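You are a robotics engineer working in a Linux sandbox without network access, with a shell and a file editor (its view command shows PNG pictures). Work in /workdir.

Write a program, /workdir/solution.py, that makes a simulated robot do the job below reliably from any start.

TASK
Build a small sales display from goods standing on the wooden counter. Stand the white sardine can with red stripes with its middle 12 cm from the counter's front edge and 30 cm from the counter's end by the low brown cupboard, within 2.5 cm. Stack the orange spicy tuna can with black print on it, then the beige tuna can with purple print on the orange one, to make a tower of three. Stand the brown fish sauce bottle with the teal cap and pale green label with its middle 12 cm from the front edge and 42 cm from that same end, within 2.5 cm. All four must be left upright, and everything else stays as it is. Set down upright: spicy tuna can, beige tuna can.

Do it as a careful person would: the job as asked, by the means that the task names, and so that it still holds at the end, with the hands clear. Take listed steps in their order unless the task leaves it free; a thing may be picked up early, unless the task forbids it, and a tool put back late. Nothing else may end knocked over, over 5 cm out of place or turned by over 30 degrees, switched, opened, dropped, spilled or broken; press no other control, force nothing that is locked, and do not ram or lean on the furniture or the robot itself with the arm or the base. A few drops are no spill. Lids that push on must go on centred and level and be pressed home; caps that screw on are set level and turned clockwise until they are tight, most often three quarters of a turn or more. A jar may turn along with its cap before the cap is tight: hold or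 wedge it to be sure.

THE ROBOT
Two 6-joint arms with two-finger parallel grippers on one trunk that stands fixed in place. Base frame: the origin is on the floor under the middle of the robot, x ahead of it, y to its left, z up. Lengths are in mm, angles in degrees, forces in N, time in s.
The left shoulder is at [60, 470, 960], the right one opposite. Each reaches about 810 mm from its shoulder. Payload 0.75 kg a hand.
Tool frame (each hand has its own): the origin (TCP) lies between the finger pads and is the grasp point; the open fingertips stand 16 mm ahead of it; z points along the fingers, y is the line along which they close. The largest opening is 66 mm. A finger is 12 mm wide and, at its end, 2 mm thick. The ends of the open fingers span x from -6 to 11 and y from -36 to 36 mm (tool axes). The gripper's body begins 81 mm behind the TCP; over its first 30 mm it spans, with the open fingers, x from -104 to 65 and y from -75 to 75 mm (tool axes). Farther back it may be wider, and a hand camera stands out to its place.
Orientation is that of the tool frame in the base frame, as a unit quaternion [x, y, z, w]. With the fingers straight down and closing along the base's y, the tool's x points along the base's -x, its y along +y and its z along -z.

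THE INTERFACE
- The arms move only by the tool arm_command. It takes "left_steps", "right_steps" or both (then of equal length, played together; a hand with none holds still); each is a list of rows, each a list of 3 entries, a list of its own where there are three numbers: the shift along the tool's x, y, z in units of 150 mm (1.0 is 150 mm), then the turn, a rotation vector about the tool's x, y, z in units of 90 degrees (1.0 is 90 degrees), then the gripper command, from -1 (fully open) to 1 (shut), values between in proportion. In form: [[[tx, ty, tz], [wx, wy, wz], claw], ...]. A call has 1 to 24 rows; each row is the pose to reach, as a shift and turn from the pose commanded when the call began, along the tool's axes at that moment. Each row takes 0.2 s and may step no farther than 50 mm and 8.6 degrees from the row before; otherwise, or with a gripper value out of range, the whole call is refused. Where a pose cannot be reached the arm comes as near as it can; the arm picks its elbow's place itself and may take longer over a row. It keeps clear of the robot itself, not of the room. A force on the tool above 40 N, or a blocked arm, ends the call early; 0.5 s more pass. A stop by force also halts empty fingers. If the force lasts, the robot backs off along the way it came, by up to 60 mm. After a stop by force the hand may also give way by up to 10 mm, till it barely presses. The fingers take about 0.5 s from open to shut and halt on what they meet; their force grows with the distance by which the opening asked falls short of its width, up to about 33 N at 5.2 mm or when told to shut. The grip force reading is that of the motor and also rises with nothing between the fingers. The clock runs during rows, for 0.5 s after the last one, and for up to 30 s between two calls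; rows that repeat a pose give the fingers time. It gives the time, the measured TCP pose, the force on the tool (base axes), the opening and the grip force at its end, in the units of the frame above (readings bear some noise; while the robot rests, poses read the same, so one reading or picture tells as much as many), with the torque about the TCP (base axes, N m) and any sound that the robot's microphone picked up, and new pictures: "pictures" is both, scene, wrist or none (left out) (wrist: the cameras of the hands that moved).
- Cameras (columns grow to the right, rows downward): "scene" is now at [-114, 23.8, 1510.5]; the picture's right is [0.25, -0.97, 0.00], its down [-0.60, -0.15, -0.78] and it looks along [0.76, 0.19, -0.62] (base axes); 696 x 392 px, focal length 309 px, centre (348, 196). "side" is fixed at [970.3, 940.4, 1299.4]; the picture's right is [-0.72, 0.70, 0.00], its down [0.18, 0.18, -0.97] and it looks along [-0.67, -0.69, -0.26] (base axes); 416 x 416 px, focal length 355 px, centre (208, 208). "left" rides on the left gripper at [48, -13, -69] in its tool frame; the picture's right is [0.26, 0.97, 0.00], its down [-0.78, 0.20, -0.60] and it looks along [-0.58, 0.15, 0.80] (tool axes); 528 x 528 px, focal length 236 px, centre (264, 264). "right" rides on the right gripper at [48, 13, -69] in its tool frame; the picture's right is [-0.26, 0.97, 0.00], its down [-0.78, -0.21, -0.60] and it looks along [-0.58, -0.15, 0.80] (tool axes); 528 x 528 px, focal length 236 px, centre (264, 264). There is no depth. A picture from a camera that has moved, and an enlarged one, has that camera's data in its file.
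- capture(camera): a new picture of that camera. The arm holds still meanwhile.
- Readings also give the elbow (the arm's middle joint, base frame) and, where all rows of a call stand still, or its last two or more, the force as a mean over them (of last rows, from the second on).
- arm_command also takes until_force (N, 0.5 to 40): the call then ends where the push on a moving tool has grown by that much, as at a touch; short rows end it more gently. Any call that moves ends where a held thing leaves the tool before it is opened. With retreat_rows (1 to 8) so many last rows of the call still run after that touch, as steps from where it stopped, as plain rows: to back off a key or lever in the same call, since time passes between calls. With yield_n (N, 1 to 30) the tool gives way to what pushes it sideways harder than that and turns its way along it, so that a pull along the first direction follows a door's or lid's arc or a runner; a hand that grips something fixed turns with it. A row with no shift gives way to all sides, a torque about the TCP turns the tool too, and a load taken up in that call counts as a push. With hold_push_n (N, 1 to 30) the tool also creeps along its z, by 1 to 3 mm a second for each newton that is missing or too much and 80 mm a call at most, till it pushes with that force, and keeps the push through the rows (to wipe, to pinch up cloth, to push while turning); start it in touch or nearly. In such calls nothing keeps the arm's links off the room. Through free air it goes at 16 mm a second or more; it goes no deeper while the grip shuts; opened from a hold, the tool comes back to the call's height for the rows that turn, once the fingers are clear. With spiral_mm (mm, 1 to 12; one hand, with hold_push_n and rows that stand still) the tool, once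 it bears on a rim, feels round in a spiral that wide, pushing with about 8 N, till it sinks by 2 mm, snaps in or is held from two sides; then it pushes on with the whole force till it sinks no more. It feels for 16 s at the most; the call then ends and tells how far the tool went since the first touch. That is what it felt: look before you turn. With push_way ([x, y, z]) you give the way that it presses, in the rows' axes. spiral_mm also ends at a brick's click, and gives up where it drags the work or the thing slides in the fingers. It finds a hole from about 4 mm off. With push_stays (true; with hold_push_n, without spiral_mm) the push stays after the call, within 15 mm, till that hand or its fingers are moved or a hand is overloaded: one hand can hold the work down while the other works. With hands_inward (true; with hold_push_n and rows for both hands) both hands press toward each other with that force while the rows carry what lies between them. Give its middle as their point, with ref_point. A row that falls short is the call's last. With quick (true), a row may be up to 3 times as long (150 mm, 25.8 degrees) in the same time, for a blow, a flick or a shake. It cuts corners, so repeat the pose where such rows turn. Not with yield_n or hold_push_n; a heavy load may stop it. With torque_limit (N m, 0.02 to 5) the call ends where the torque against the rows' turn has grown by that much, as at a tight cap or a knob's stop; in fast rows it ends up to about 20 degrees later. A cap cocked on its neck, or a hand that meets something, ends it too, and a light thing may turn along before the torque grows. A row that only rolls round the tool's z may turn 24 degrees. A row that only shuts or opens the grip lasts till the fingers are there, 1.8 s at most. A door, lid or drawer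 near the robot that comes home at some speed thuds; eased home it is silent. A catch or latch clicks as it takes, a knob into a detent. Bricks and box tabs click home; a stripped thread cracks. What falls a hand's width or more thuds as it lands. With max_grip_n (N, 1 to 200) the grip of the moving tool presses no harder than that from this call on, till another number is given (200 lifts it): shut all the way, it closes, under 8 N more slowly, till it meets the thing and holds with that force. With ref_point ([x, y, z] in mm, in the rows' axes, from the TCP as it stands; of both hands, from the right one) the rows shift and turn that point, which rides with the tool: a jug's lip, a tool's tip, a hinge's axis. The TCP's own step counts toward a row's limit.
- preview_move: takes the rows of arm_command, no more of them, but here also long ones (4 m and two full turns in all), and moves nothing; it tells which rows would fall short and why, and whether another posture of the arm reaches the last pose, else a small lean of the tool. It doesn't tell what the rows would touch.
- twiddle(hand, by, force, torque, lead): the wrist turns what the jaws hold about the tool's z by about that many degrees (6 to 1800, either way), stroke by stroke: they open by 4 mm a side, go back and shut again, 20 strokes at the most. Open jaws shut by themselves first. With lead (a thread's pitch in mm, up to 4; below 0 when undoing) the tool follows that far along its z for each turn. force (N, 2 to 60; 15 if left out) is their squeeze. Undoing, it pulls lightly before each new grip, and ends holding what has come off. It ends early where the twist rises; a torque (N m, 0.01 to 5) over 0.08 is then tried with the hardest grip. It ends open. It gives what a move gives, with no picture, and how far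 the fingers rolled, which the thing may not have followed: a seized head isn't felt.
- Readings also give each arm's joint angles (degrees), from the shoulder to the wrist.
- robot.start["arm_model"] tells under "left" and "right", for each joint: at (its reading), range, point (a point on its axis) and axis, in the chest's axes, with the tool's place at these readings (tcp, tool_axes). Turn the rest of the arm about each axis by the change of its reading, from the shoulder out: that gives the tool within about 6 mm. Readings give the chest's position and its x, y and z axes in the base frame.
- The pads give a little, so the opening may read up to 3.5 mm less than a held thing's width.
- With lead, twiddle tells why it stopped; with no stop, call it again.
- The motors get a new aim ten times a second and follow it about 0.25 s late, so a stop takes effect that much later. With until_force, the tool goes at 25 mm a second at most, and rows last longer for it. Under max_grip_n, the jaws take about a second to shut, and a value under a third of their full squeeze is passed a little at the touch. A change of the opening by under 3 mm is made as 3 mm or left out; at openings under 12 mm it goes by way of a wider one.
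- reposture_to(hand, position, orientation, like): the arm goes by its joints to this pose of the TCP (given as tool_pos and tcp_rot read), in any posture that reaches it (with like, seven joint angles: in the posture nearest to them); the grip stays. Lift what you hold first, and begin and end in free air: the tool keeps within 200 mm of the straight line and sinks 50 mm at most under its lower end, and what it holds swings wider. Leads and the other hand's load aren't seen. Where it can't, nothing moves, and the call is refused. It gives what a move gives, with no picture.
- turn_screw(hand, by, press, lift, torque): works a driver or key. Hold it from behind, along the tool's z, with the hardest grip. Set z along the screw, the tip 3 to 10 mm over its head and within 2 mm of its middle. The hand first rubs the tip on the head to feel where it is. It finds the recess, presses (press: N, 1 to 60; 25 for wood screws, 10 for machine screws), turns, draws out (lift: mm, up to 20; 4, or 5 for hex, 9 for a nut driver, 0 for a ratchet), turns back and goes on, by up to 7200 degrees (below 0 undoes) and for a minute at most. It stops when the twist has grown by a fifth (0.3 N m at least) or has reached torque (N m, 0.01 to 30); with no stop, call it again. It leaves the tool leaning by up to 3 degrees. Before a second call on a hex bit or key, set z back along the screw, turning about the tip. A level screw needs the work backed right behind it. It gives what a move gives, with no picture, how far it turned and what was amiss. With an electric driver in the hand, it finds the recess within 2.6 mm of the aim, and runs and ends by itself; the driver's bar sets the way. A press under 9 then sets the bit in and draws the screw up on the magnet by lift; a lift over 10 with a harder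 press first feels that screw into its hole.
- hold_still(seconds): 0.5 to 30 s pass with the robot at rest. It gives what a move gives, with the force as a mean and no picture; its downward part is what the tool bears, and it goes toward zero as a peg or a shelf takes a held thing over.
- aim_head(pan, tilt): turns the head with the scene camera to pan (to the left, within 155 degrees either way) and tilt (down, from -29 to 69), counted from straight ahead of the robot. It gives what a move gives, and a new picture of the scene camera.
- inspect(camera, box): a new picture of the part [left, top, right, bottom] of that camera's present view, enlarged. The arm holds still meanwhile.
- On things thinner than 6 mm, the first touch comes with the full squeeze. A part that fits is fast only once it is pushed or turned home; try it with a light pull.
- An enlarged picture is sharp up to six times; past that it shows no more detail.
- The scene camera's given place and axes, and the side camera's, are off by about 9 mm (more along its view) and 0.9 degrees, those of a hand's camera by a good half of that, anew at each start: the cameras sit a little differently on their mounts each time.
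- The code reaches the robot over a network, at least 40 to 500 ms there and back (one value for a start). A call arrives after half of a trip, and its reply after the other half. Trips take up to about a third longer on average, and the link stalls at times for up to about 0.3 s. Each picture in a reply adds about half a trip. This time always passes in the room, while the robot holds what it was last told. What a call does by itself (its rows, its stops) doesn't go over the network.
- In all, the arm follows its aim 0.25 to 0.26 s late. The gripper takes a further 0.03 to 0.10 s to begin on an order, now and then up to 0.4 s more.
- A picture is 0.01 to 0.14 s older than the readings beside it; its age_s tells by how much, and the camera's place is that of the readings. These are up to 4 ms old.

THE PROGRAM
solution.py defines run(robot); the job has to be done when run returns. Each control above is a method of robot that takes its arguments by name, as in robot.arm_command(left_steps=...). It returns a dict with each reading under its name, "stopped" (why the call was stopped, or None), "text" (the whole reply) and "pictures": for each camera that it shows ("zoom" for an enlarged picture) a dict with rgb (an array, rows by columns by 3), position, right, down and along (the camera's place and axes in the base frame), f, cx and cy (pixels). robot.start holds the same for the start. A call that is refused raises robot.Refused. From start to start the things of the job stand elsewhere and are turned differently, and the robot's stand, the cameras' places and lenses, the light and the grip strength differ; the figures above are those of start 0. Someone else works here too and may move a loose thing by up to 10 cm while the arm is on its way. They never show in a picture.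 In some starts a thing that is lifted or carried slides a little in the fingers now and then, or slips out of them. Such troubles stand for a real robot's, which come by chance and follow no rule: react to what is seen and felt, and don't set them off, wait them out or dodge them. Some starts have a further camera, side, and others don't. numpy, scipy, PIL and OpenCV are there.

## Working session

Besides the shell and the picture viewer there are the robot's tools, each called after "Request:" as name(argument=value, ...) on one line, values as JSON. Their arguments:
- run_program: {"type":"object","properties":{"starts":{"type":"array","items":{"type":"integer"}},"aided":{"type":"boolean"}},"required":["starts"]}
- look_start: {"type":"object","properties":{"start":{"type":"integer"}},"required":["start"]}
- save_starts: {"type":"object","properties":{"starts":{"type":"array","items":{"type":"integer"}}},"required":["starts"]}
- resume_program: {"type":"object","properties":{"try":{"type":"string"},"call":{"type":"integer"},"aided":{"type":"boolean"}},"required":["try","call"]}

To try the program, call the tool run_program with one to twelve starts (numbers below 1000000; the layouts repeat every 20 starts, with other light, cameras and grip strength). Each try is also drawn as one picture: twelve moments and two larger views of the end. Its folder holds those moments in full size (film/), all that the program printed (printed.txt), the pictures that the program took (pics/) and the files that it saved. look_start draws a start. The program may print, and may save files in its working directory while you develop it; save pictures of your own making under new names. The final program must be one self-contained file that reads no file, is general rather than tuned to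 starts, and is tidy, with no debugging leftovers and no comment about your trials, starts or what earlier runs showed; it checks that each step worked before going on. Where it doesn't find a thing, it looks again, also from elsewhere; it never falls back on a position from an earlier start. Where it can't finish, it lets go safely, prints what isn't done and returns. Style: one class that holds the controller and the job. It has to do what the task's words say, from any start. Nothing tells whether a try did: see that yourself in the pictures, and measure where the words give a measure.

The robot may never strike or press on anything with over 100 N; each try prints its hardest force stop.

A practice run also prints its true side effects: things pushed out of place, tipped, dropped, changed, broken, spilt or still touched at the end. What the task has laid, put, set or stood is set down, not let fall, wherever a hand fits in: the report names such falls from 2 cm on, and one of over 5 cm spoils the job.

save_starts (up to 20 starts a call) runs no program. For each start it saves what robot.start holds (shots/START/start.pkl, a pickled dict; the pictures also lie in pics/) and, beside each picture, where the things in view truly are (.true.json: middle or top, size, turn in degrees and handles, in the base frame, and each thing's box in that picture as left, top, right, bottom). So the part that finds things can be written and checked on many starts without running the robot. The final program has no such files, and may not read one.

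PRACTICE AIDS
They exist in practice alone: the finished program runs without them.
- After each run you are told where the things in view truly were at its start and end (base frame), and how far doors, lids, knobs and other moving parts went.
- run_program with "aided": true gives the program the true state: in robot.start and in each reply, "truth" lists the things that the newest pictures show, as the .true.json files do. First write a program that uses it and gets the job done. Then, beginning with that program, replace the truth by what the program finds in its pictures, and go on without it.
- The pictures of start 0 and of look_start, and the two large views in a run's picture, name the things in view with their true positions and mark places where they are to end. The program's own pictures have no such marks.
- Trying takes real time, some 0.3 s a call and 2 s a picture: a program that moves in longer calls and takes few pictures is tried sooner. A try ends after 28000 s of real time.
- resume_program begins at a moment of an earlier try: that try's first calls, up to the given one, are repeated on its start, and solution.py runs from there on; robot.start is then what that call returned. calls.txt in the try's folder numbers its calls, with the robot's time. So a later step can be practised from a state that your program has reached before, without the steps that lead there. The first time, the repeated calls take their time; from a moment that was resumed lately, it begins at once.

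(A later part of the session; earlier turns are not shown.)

View /tmp/a.png

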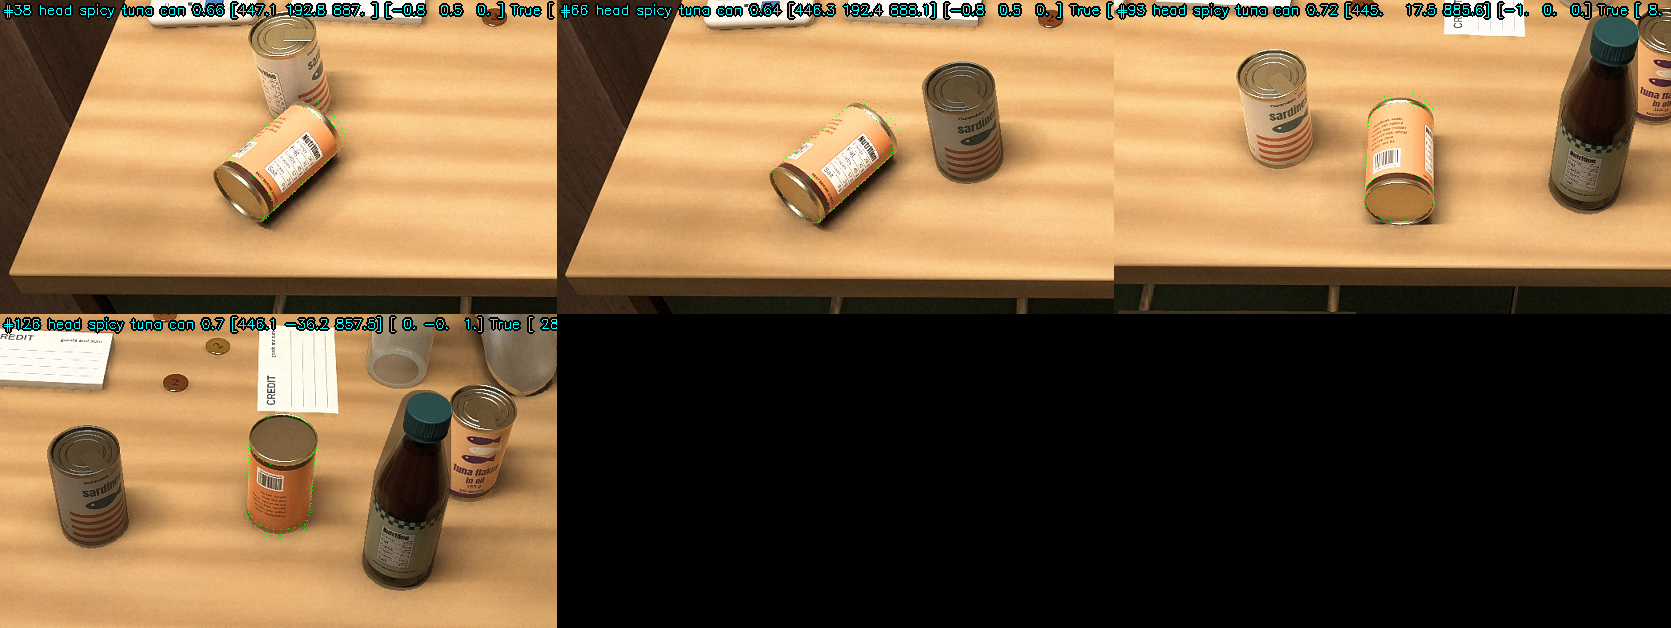

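View /tmp/b.png

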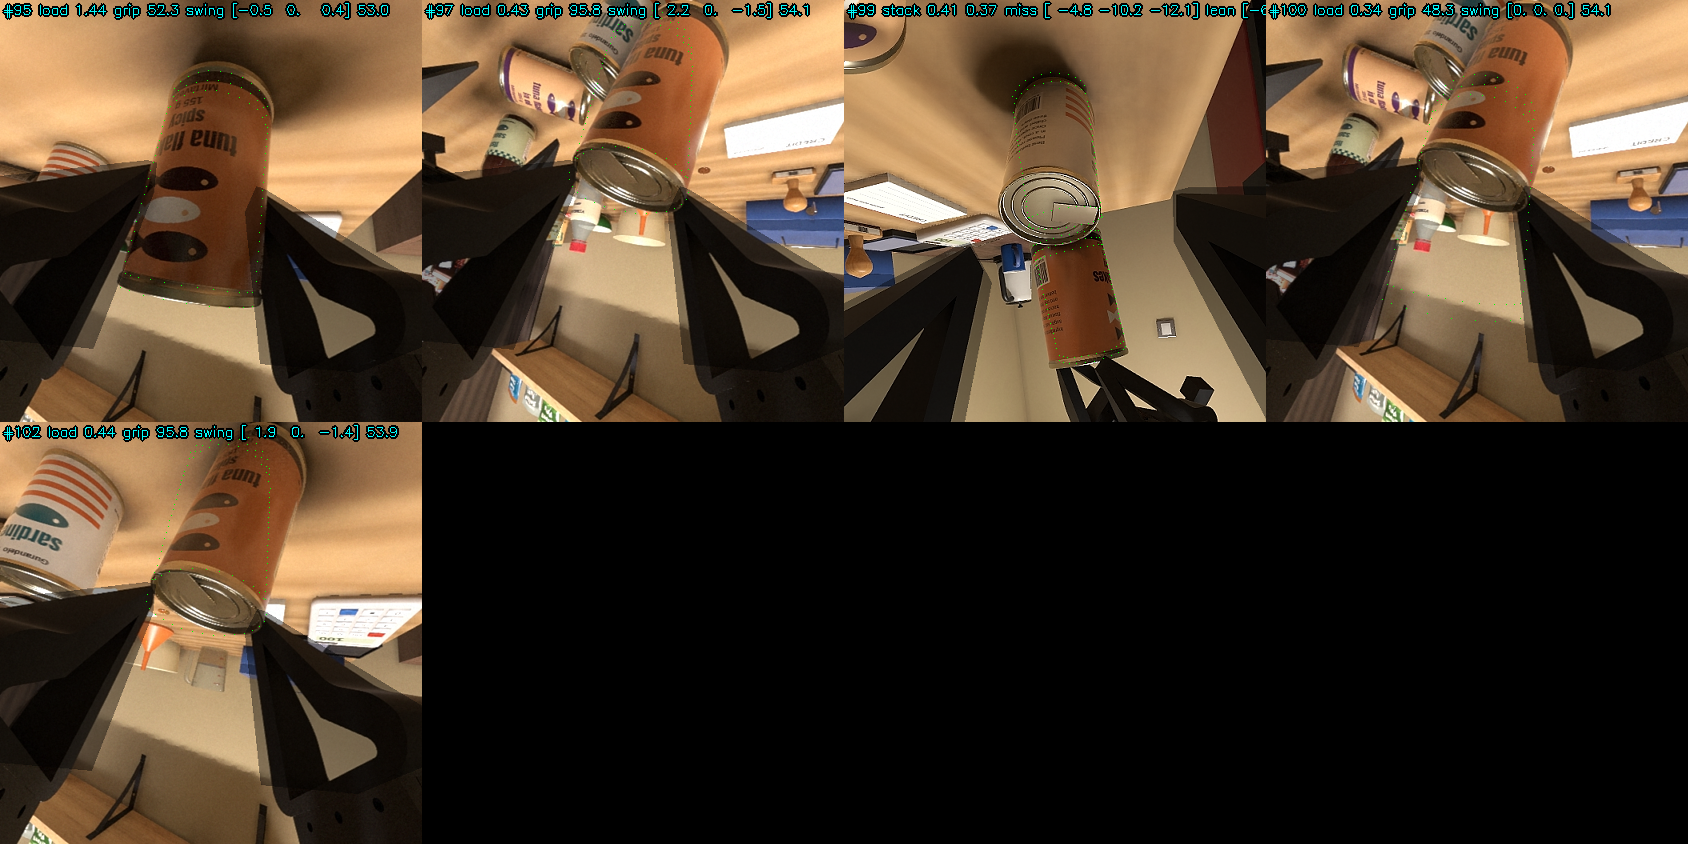

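```bash
cd /workdir && wc -l dev/p_*.py dev/x_*.py && cat dev/mk.sh dev/mklay.sh && cat dev/p_head.py dev/p_motion.py
```

```text
   81 dev/p_head.py
  365 dev/p_job.py
  137 dev/p_motion.py
  237 dev/p_plan.py
  234 dev/p_scene.py
  256 dev/p_vision.py
   48 dev/x_collect.py
   19 dev/x_dev.py
   26 dev/x_lay.py
 1403 total
cd /workdir/dev; cat p_head.py p_motion.py p_plan.py p_vision.py p_scene.py p_job.py x_dev.py logw.py > ../solution.py; python3 -m py_compile ../solution.py
cd /workdir/dev; (cat p_head.py | sed "s/^UP = /LAY = $1\nUP = /"; cat p_motion.py p_plan.py p_vision.py p_scene.py; sed 's/^        for _ in range(16):/        self.practice_tip()\n&/' p_job.py; cat x_lay.py x_dev.py logw.py) > ../solution.py; python3 -m py_compile ../solution.py
"""Builds a sales display: a tower of three cans with a fish sauce bottle beside it."""
import contextlib
import itertools
import math
from types import SimpleNamespace

import cv2
import numpy as np
from scipy.optimize import least_squares
from scipy.spatial.distance import cdist
from scipy.spatial.transform import Rotation

UP = np.array([0.0, 0.0, 1.0])
COUNTER_Z = 845.0
RADIUS = 27.0
SARDINE, SPICY, TUNA, BOTTLE = "sardine can", "spicy tuna can", "beige tuna can", "fish sauce bottle"
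HEIGHT = {SARDINE: 86.0, SPICY: 88.0, TUNA: 88.0, BOTTLE: 173.0}
# Each good as a body of revolution: runs (height, radius) of its side, and the rings that show on it.
CAN_SIDE = [((6.0, 26.5), (80.0, 26.5))]
SIDES = {SARDINE: CAN_SIDE, SPICY: CAN_SIDE, TUNA: CAN_SIDE,
         BOTTLE: [((16.0, 27.2), (80.0, 27.2)), ((102.0, 23.7), (138.0, 13.7)), ((160.0, 15.8), (170.0, 15.8))]}
TUNA_RINGS = [(0.0, 26.8), (5.0, 26.5), (10.5, 26.5), (83.7, 26.5)]
RINGS = {SARDINE: [(0.0, 26.8), (5.0, 26.5), (81.8, 26.5)], SPICY: TUNA_RINGS, TUNA: TUNA_RINGS,
         BOTTLE: [(0.8, 26.5), (14.1, 27.2), (84.3, 27.2)]}
TOP_RADIUS = {SARDINE: 27.0, SPICY: 27.0, TUNA: 27.0, BOTTLE: 16.0}
# Redness and blueness of the plain part of each label (the bottle's cap), relative to the counter's wood.
TINT = {SARDINE: (-0.06, 0.16), SPICY: (0.30, -0.20), TUNA: (0.08, -0.05), BOTTLE: (-0.64, 0.33)}
# A label that faces up gets less of the light that the wood throws back.
LYING_TINT = np.array([-0.14, 0.16])
# Where the goods belong: mm from the front edge and from the cupboard's end, or the can below.
SPOT = {SARDINE: (120.0, 300.0), BOTTLE: (120.0, 420.0)}
BELOW = {SPICY: SARDINE, TUNA: SPICY}
SEARCH_ORDER = (BOTTLE, SPICY, SARDINE, TUNA)
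GRIP_HEIGHT = {SARDINE: 54.0, SPICY: 56.0, TUNA: 56.0, BOTTLE: 70.0}
# The hand's pitch that suits best, and all pitches and rolls, for a good that is to stand and for one that is to lie.
CAN_GRIPS = (50, [(pitch, 0) for pitch in (26, 30, 35, 40, 45, 50, 55, 62, 70)])
STANDING_GRIPS = {SARDINE: CAN_GRIPS, SPICY: CAN_GRIPS, TUNA: CAN_GRIPS, BOTTLE: (30, [(pitch, 0) for pitch in (20, 25, 30, 34)])}
LYING_GRIPS = (0, list(itertools.product((-45, -30, -15, 0, 15, 30), (0, 180))))
# How high a good is carried over the counter, and brought in over another can.
CARRY, HOVER = 28.0, 50.0
# What one more grasp weighs against a tight or high way, in the costs of plans.
DETOUR_COST = 12.0

OTHER = {"left": "right", "right": "left"}
SHOULDER = {"left": np.array([60.0, 470.0, 960.0]), "right": np.array([60.0, -470.0, 960.0])}
UPPER_ARM, FOREARM, HAND = 306.0, 300.0, 200.0
# Play that friction leaves between command and position in the first three joints.
PLAY = np.radians([0.35, 1.9, 0.8])
CAMERA = np.array([48.0, 0.0, -69.0])
# The corners of the open fingertips that the hand cameras see, in the tool frame.
FINGERTIPS = np.array([[8.0, -33.5, 16.0], [8.0, 33.5, 16.0]])
# The open hand as balls in the tool frame (x, y, z, radius), and the forearm as balls (behind the wrist, radius).
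FINGER_BALLS = [[2, way * y, z, r] for way in (-1, 1) for y, z, r in ((36, 9, 9), (41, -15, 12), (48, -40, 17), (48, -64, 19))]
HAND_BALLS = np.array(
    FINGER_BALLS + [[0, y, -96, 24] for y in (-56, -28, 0, 28, 56)]
    + [[55, 0, -78, 24], [-45, 0, -105, 22], [-80, 0, -105, 33], [0, 0, -135, 35], [0, 0, -170, 36], [0, 0, -200, 40]], float)
FOREARM_BALLS = np.array([[50.0, 48.0], [95.0, 48.0], [150.0, 32.0], [210.0, 32.0]])
BALL_RADII = np.r_[HAND_BALLS[:, 3], FOREARM_BALLS[:, 1]]
# The back of the counter holds other things: the arm keeps before this depth or above this height.
CLUTTER_DEPTH, CLUTTER_HEIGHT = 290.0, 200.0


class DisplayBuilder:
    """Finds the goods with the head, steers each grasp by the hand's camera and each stacking by the other hand's."""

    def __init__(self, robot):
        self.robot = robot
        self.now = robot.start
        self.claw = {side: -1.0 for side in SHOULDER}
        self.lead = {side: np.zeros(3) for side in SHOULDER}
        self.parked = {side: False for side in SHOULDER}
        self.mount = {side: np.zeros(3) for side in SHOULDER}    # hand camera's true minus given place, tool axes
        self.sightings = {side: [] for side in SHOULDER}         # (place by the head, the arm's offset from it)
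        self.woods = {camera: [] for camera in ("scene", *SHOULDER)}
        self.failures = []                                       # plans that did not work out
        self.held = None                                         # the good in a hand
        self.last_seen = None                                    # (side, name, foot in that arm's readings)
        self.head = None                                         # the head's whole picture
        self.corner = self.inward = self.lengthwise = None
        self.goods = {}                                          # name: (middle of the foot, axis), by the head

    # ------------------------------------------------------------------ kinematics

    @staticmethod
    def hand_axes(heading, pitch, roll=0.0):
        """Tool axes for fingers that point along heading, pitched down; with no roll they close level (degrees)."""
        return Rotation.from_euler("ZYZ", [heading, 90.0 + pitch, roll], degrees=True).as_matrix()

    @staticmethod
    def level(heading):
        return np.array([math.cos(math.radians(heading)), math.sin(math.radians(heading)), 0.0])

    @staticmethod
    def heading_of(way):
        return math.degrees(math.atan2(way[1], way[0]))

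    @staticmethod
    def turn_between(start, end):
        return Rotation.align_vectors([end], [start])[0].as_matrix()

    @staticmethod
    def bearing(side, points):
        offset = points - SHOULDER[side]
        return np.degrees(np.arctan2(offset[..., 1], offset[..., 0]))

    @staticmethod
    def arm_frame(side, joints):
        """Wrist point and forearm axes for the waist, shoulder and elbow angles."""
        yaw, lift, bend = np.moveaxis(joints, -1, 0)[..., None]
        out = np.cos(yaw) * [1.0, 0.0, 0.0] + np.sin(yaw) * [0.0, 1.0, 0.0]
        across = np.cross(UP, out)
        along = out * np.cos(lift - bend) + UP * np.sin(lift - bend)
        wrist = SHOULDER[side] + UPPER_ARM * (out * np.cos(lift) + UP * np.sin(lift)) + FOREARM * along
        return wrist, np.stack([along, across, np.cross(along, across)], axis=-1)

    def split_pose(self, side, tcp, axes):
        """Tool poses as the first three joint angles and the tool's axes seen from the forearm."""
        d = tcp - HAND * axes[..., 2] - SHOULDER[side]
        span = np.clip(np.linalg.norm(d, axis=-1), 50.0, UPPER_ARM + FOREARM - 1.0)
        lift = np.arctan2(d[..., 2], np.hypot(d[..., 0], d[..., 1]))
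        lift += np.arccos((UPPER_ARM ** 2 + span ** 2 - FOREARM ** 2) / (2 * UPPER_ARM * span))
        bend = np.arccos((span ** 2 - UPPER_ARM ** 2 - FOREARM ** 2) / (2 * UPPER_ARM * FOREARM))
        joints = np.stack([np.arctan2(d[..., 1], d[..., 0]), lift, bend], axis=-1)
        return joints, np.swapaxes(self.arm_frame(side, joints)[1], -1, -2) @ axes

    def join_pose(self, side, joints, wrist_axes):
        wrist, forearm = self.arm_frame(side, joints)
        axes = forearm @ wrist_axes
        return wrist + HAND * axes[:, 2], axes

    def pose(self, side):
        return np.array(self.now[side + "_tool_pos"]), Rotation.from_quat(self.now[side + "_tcp_rot"]).as_matrix()

    def swung(self, side, pose, points):
        """The axes that a hand at this pose gets by swinging along with the arm to the points."""
        angles = self.bearing(side, points) - self.bearing(side, pose[0])
        return Rotation.from_rotvec(np.multiply.outer(angles, UP), degrees=True).as_matrix() @ pose[1]

    def between(self, side, start, end, step):
        """Places and axes after start up to end, on a straight line, with the hand swinging along with the arm."""
        turn = Rotation.from_matrix(self.swung(side, start, end[0]).T @ end[1]).as_rotvec()
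        angle = math.degrees(np.linalg.norm(turn)) + abs(self.bearing(side, end[0]) - self.bearing(side, start[0]))
        count = max(1, math.ceil(np.linalg.norm(end[0] - start[0]) / step), math.ceil(angle * 5.5 / step))
        shares = np.arange(1, count + 1)[:, None] / count
        points = start[0] + shares * (end[0] - start[0])
        return points, self.swung(side, start, points) @ Rotation.from_rotvec(shares * turn).as_matrix()

    # ------------------------------------------------------------------ motion

    def call(self, control, **arguments):
        reply = getattr(self.robot, control)(**arguments)
        if "left_tool_pos" in reply:
            self.now = reply
        return reply

    def play_rows(self, side, path):
        """Runs rows through (joints, wrist axes), leading each joint by its play; returns the reason for a stop."""
        joints, wrist_axes = self.split_pose(side, *self.pose(side))
        lead = self.lead[side].copy()
        origin, frame = self.join_pose(side, joints + lead, wrist_axes)
        rows, previous = [], joints
        for goal, goal_axes in path:
            change = goal - previous
            lead = np.where(np.abs(change) > 4e-4, np.sign(change) * PLAY / 2, lead)
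            tcp, axes = self.join_pose(side, goal + lead, goal_axes)
            turn = Rotation.from_matrix(frame.T @ axes).as_rotvec(degrees=True)
            rows.append([(frame.T @ (tcp - origin) / 150).tolist(), (turn / 90).tolist(), self.claw[side]])
            previous = goal
        stopped = self.call("arm_command", **{side + "_steps": rows + rows[-1:]})["stopped"]
        reached = self.split_pose(side, *self.pose(side))[0]
        self.lead[side] = np.zeros(3) if stopped else np.clip(previous + lead - reached, -PLAY / 2, PLAY / 2)
        return stopped

    def travel(self, side, *poses, step=24.0):
        """Moves through the poses, pausing at each; returns the reason if the arm did not get there."""
        self.parked[side] = False
        path = []
        for start, end in zip((self.pose(side), *poses), poses):
            path += path[-1:] + list(zip(*self.split_pose(side, *self.between(side, start, end, step))))
        for part in np.array_split(np.arange(len(path)), math.ceil(len(path) / 22)):
            stopped = self.play_rows(side, [path[i] for i in part])
            if stopped:
                return stopped
            tcp, axes = self.pose(side)
            goal, goal_axes = self.join_pose(side, *path[part[-1]])
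            if np.linalg.norm(goal - tcp) > 32.0 or Rotation.from_matrix(axes.T @ goal_axes).magnitude() > 0.15:
                return "fell short"
        return None

    def nudge(self, side, target, step=6.0):
        """A short move of the TCP by the first three joints alone, so that the wrist's play stays out of it."""
        tcp, axes = self.pose(side)
        joints, wrist_axes = self.split_pose(side, tcp, axes)
        goal = least_squares(lambda q: self.join_pose(side, q, wrist_axes)[0] - target, joints).x
        count = min(22, max(1, math.ceil(np.linalg.norm(target - tcp) / step)))
        path = [(joints + (goal - joints) * (i + 1) / count, wrist_axes) for i in range(count)]
        return self.play_rows(side, path)

    def settle(self, side, target, level=1.5, upward=3.0):
        """Nudges the TCP until it reads within the given level and upward distances of the target."""
        for _ in range(5):
            miss = target - self.pose(side)[0]
            if np.linalg.norm(miss[:2]) < level and abs(miss[2]) < upward:
                break
            stopped = self.nudge(side, target)
            if stopped:
                return stopped
        return None

    def set_claw(self, side, *values):
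        self.claw[side] = values[-1]
        self.call("arm_command", **{side + "_steps": [[[0, 0, 0], [0, 0, 0], v] for v in values]})

    def park_pose(self, side):
        """Raised at the side: out of the head's view of the goods, with the wall behind the fingertips."""
        heading = -18.0 if side == "left" else 18.0
        return SHOULDER[side] + 340.0 * self.level(heading) + 250.0 * UP, self.hand_axes(heading, 35.0)
```

```bash
cd /workdir && cat dev/p_plan.py
```

```text
    # ------------------------------------------------------------------ room for the arm

    def arm_balls(self, side, tcps, axes):
        """Centres of the balls that make up the hand and the forearm, for each of the poses."""
        wrist, forearm = self.arm_frame(side, self.split_pose(side, tcps, axes)[0])
        return np.concatenate([tcps[..., None, :] + HAND_BALLS[:, :3] @ np.swapaxes(axes, -1, -2),
                               wrist[..., None, :] - FOREARM_BALLS[:, :1] * forearm[..., None, :, 0]], axis=-2)

    def slack(self, side, tcps, axes):
        """How far poses are from the arm's reach, its wrist's stops and a flip of the wrist, on the scale of a gap in mm."""
        wrist = tcps - HAND * axes[:, :, 2] - SHOULDER[side]
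        span = np.linalg.norm(wrist, axis=1)
        wrist_axes = self.split_pose(side, tcps, axes)[1]
        ahead, aside, above = wrist_axes[:, :, 2].T
        roll = np.hypot(wrist_axes[:, 0, 1], np.minimum(wrist_axes[:, 0, 0], 0.0))
        flip = np.minimum(np.hypot(aside, np.minimum(above, 0.0)), roll)
        return np.min([2.0 * (599.0 - span), span - 150.0, np.linalg.norm(wrist[:, :2], axis=1) - 70.0,
                       100.0 * (ahead + 0.55), 130.0 * flip - 7.0], axis=0)

    def gap_to_goods(self, centres, radii, skip):
        gaps = np.full(centres.shape[:-1], math.inf)
        for name, (foot, axis) in self.goods.items():
            if name not in skip:
                along = (centres - foot) @ axis
                radial = np.linalg.norm(centres - foot - along[..., None] * axis, axis=-1)
                for radius, top in ((RADIUS, min(HEIGHT[name], 120.0)), (TOP_RADIUS[name] + 2, HEIGHT[name])):
                    beyond = np.maximum(np.maximum(along - top, -along), 0.0)
                    gaps = np.minimum(gaps, np.hypot(np.maximum(radial - radius, 0.0), beyond) - radii)
        return gaps.min(-1)

    @staticmethod
    def gap_to_arm(centres, radii, arm):
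        distances = cdist(centres.reshape(-1, 3), arm.reshape(-1, 3)) - np.resize(BALL_RADII, arm.size // 3)
        return (distances.min(1).reshape(centres.shape[:-1]) - radii).min(-1) - 10.0

    def room(self, side, tcps, axes, skip=(), load=None, other_arm=None):
        """The least gap (mm) round the arm at each pose in its readings; load is (name, foot, axis) in the tool frame."""
        centres, radii = self.arm_balls(side, tcps, axes), BALL_RADII
        shift = self.offset(side, tcps)[:, None]
        heights = (centres - shift)[..., 2] - COUNTER_Z
        before = CLUTTER_DEPTH - (centres - shift - self.corner) @ self.inward
        before[:, :len(FINGER_BALLS)] += 50.0
        gaps = [self.slack(side, tcps, axes), (heights - radii).min(1) + 8.0,
                (np.maximum(before, heights - CLUTTER_HEIGHT) - radii).min(1)]
        if load:
            name, foot, axis = load
            carried = foot + np.arange(20.0, HEIGHT[name], 25.0)[:, None] * axis
            carried = tcps[:, None] + carried @ np.swapaxes(axes, 1, 2)
            centres, radii = np.hstack([centres, carried]), np.r_[radii, np.full(carried.shape[1], 29.0)]
            gaps += [(tcps - shift[:, 0] - self.corner) @ way - 25.0 for way in (self.inward, self.lengthwise)]
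        if other_arm is not None:
            gaps.append(self.gap_to_arm(centres, radii, other_arm))
        return np.min(gaps + [self.gap_to_goods(centres - shift, radii, skip)], axis=0)

    def route(self, side, start, end, skip=(), load=None):
        """(cost, poses after start) of a roomy way to the end pose, or None. A load stays low and over the counter."""
        other_arm = self.arm_balls(OTHER[side], *self.pose(OTHER[side]))
        room = lambda poses: self.room(side, *poses, skip, load, other_arm)
        least = min(7.0, room(map(np.array, zip(start, end))).min() - 2.0)
        low, high = sorted((start, end), key=lambda pose: pose[0][2])
        ring = [radius * self.level(heading) for radius in (95.0, 150.0) for heading in range(0, 360, 45)]
        vias = [pose[0] + away for pose in (low, high) for away in [0.0] + ring]
        raised = lambda point, height: np.r_[point[:2], height]

        def length(way):
            points = np.array([tcp for tcp, _ in way])
            risks = np.maximum(0.0, (points[1:, 2] + points[:-1, 2]) / 2 - low[0][2]) / 25.0 if load else 0.0
            return np.sum(np.linalg.norm(np.diff(points, axis=0), axis=1) * (1.0 + risks))

        ways = [[low, high]]
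        for via, keeps in itertools.product(vias, (low, high)):
            axes = self.swung(side, keeps, via)
            for height in low[0][2] + np.array([0.0, 35.0, 70.0, 110.0, 160.0, 220.0, 290.0]):
                top = max(height, high[0][2])
                ways.append([low, (raised(low[0], height), low[1]), (raised(via, height), axes), (raised(via, top), axes),
                             (raised(high[0], top), high[1]), high])
        best, penalties = None, {}
        for way in sorted(ways, key=length):
            cost = length(way)
            if best and cost > min(best[0], length(best[1]) + 250.0):
                break
            for first, second in zip(way, way[1:]):
                key = np.r_[first[0], first[1][:, 2], second[0], second[1][:, 2]].round(2).tobytes()
                if key not in penalties:
                    gaps = room(self.between(side, first, second, 14.0))
                    penalties[key] = np.sum(np.maximum(0.0, 32.0 - gaps) ** 2) / 5.0 if gaps.min() > least else math.inf
                cost += penalties[key]
                if cost > (best[0] if best else 1e9):
                    break
            else:
                best = (cost, way)
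        if best is None:
            return None
        way = best[1] if low is start else best[1][::-1]
        moves = lambda a, b: np.linalg.norm(a[0] - b[0]) > 1.0 or not np.allclose(a[1], b[1], atol=0.01)
        return best[0], [b for a, b in zip(way, way[1:]) if moves(a, b)] or [end]

    # ------------------------------------------------------------------ choosing arms and grasps

    @staticmethod
    def standoff(tcp, axes, back):
        """The TCP's place that far before a grasp."""
        return tcp - back * axes[..., 2] + 0.4 * max(0.0, back - 80.0) * UP

    def grasps(self, side, name, pose, grip):
        """The TCP, and the costs and axes of the ways in which the hand gets round a good at this pose and away again.

        grip is the hand's pitch and roll, as they are while the good is upright.
        """
        foot, axis = pose
        tcp = foot + GRIP_HEIGHT[name] * axis + self.offset(side, foot)
        swings = np.arange(-105.0, 106.0, 15.0) if axis[2] > 0.7 else np.zeros(1)
        headings = swings + (self.bearing(side, tcp) if axis[2] > 0.7 else self.heading_of(axis))
        turns = Rotation.from_rotvec(np.outer(headings, UP), degrees=True).as_matrix()
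        axes = self.turn_between(UP, axis) @ turns @ self.hand_axes(0.0, *grip)
        tcps = [self.standoff(tcp, axes, back) for back in (-4.0, 30.0, 60.0, 95.0)]
        tcps.append(np.tile(tcp + 40.0 * UP, (len(axes), 1)))
        gaps = self.room(side, np.vstack(tcps), np.vstack([axes] * len(tcps)), (name,)).reshape(len(tcps), -1).min(0)
        costs = np.abs(swings) / 9 + np.maximum(0.0, 26.0 - gaps) ** 2 / 6
        return tcp, costs[gaps > 8.0], axes[gaps > 8.0]

    def is_free(self, name, pose):
        """Whether a good can rest at this pose without touching other things."""
        centres = pose[0] + np.arange(45.0 * pose[1][2], HEIGHT[name], 20.0)[:, None] * pose[1]
        depth = np.max((centres - self.corner) @ self.inward)
        return self.gap_to_goods(centres, RADIUS, (name,)) > 12.0 and depth < CLUTTER_DEPTH - RADIUS

    def grasp_pairs(self, name, goal):
        """(cost, side, tool pose to take a good, tool pose to leave it at the goal pose), cheapest first."""
        if not self.is_free(name, goal):
            return []
        liked, grips = STANDING_GRIPS[name] if goal[1][2] > 0.7 else LYING_GRIPS
        pairs = []
        for side, grip in itertools.product(SHOULDER, grips):
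            tcp, take_costs, takes = self.grasps(side, name, self.goods[name], grip)
            put_tcp, put_costs, puts = self.grasps(side, name, goal, grip) if len(takes) else (tcp, [], [])
            for take_cost, take in zip(take_costs, takes):
                carried = self.swung(side, (tcp, take), put_tcp)
                take_cost += abs(grip[0] - liked) / 4
                take_cost += 8.0 * sum(failed.name == name and failed.take[:, 2] @ take[:, 2] > 0.97 for failed in self.failures)
                for put_cost, put in zip(put_costs, puts):
                    twist = math.acos(min(1.0, max(-1.0, (np.sum(carried * put) - 1) / 2)))
                    pairs.append((take_cost + put_cost + 2.5 * twist, side, (tcp, take), (put_tcp, put)))
        return sorted(pairs, key=lambda pair: pair[0])

    @staticmethod
    def clearance(goal):
        """How high over its goal pose a good arrives."""
        return HOVER if goal[0][2] > COUNTER_Z + 60.0 else CARRY

    @staticmethod
    def lift_height(name, axis):
        """How far the TCP rises from a grasp, so that the good clears the counter once it is upright."""
        return CARRY + (GRIP_HEIGHT[name] - RADIUS) * (1.0 - axis[2])

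    def plan_transfer(self, name, goal):
        """The best plan that brings a good to the goal pose, or None.

        A plan names the arm, the tool axes to take the good and to put it down with and,
        for stacking, the pose from which the other hand watches.
        """
        axis, stacking, best = self.goods[name][1], self.clearance(goal) == HOVER, None
        for cost, side, (tcp, take), (put_tcp, put) in self.grasp_pairs(name, goal)[:12]:
            if best and cost > best.cost:
                break
            start, end = (tcp + self.lift_height(name, axis) * UP, take), (put_tcp + self.clearance(goal) * UP, put)
            carry = self.route(side, start, end, (name,), (name, -GRIP_HEIGHT[name] * take.T @ axis, take.T @ axis))
            if carry is None:
                continue
            lookout = None
            if stacking:
                way = [(self.standoff(tcp, take, 150.0), take), (tcp, take), start, *carry[1], (put_tcp, put)]
                busy = np.vstack([self.arm_balls(side, *self.between(side, a, b, 60.0)) for a, b in zip(way, way[1:])])
                lookout = self.plan_lookout(OTHER[side], goal[0], busy)
            cost += carry[0] / 150.0
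            if (lookout or not stacking) and (best is None or cost < best.cost):
                best = SimpleNamespace(cost=cost, name=name, goal=goal, side=side, take=take, put=put, lookout=lookout)
        return best

    def spare_poses(self, name, near):
        """Upright poses on the counter, nearest first, that keep a good from the others, the tower's place and its own."""
        spots = self.counter_point(*np.array(list(itertools.product((75.0, 130.0, 185.0), np.arange(70.0, 850.0, 55.0)))).T)
        taken = [foot + share * HEIGHT[other] * axis for other, (foot, axis) in self.goods.items() if other != name
                 for share in (0.0, 1.0)] + [self.counter_point(*SPOT[other]) for other in SPOT if other in (SARDINE, name)]
        spots = spots[cdist(spots[:, :2], np.array(taken)[:, :2]).min(1) > 100.0]
        return [(spot, UP) for spot in sorted(spots, key=lambda spot: np.linalg.norm(spot - near))]

    def plan_aside(self, name):
        """A plan that stands a good on a spare spot nearby, or None."""
        plans = (self.plan_transfer(name, pose) for pose in self.spare_poses(name, self.goods[name][0])[:10])
        return min(itertools.islice(filter(None, plans), 4), key=lambda plan: plan.cost, default=None)

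    def plan_detour(self, name, goal):
        """A plan that first moves this good or one in its way to a spare spot, with the cost of both moves; or None."""
        def after(other, stop, planner):
            pose, self.goods[other] = self.goods[other], stop
            result = planner(name, goal)
            self.goods[other] = pose
            return result

        options, plans = [], []
        for other, (foot, axis) in list(self.goods.items()):
            if self.standing_on(other) or (other != BOTTLE and self.in_place(other)):
                continue
            stops = self.spare_poses(other, foot)[:40 if other == name else 16]
            if axis[2] < 0.7:
                ways = [self.level(heading) for heading in range(0, 360, 45)]
                stops += [(spot + RADIUS * UP - 44.0 * way, way) for spot, _ in stops[:16] for way in ways]
            for stop in stops:
                second = after(other, stop, self.grasp_pairs)
                first = second and self.grasp_pairs(other, stop)
                if first:
                    options.append((first[0][0] + second[0][0] + np.linalg.norm(stop[0] - foot) / 100, other, stop))
        for _, other, stop in sorted(options, key=lambda option: option[0])[:24]:
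            second = len(plans) < 5 and after(other, stop, self.plan_transfer)
            first = second and self.plan_transfer(other, stop)
            if first:
                first.cost += second.cost + DETOUR_COST
                plans.append(first)
        return min(plans, key=lambda plan: plan.cost, default=None)

    def plan_lookout(self, side, target, busy):
        """A pose from which this hand's camera sees the target point well, clear of the busy arm's balls; or None."""
        shift = self.offset(side, target)
        swings, elevations, distances = np.array(list(itertools.product(range(-75, 76, 15), (15, 25, 35), (200, 240, 290)))).T
        headings = self.bearing(side, target + shift) + swings
        axes = np.array([self.hand_axes(heading, elevation + 18.0) for heading, elevation in zip(headings, elevations)])
        sights = distances[:, None] * np.array([self.hand_axes(*way)[:, 2] for way in zip(headings, elevations)])
        tcps = target + shift - sights - axes @ CAMERA
        gaps = self.room(side, tcps, axes, other_arm=busy)
        rays = np.stack([target + share * drop * UP - (1 - share) * sights
                         for share in np.linspace(0.1, 0.6, 6) for drop in (-50.0, 30.0)], axis=1)
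        costs = np.abs(swings) / 8 + elevations / 5 + distances / 15 + np.maximum(0.0, 45.0 - gaps) / 2
        costs[(gaps < 20.0) | (self.gap_to_goods(rays, 25.0, ()) < 0.0)] = math.inf
        best = np.argmin(costs)
        return (tcps[best], axes[best]) if np.isfinite(costs[best]) else None
```

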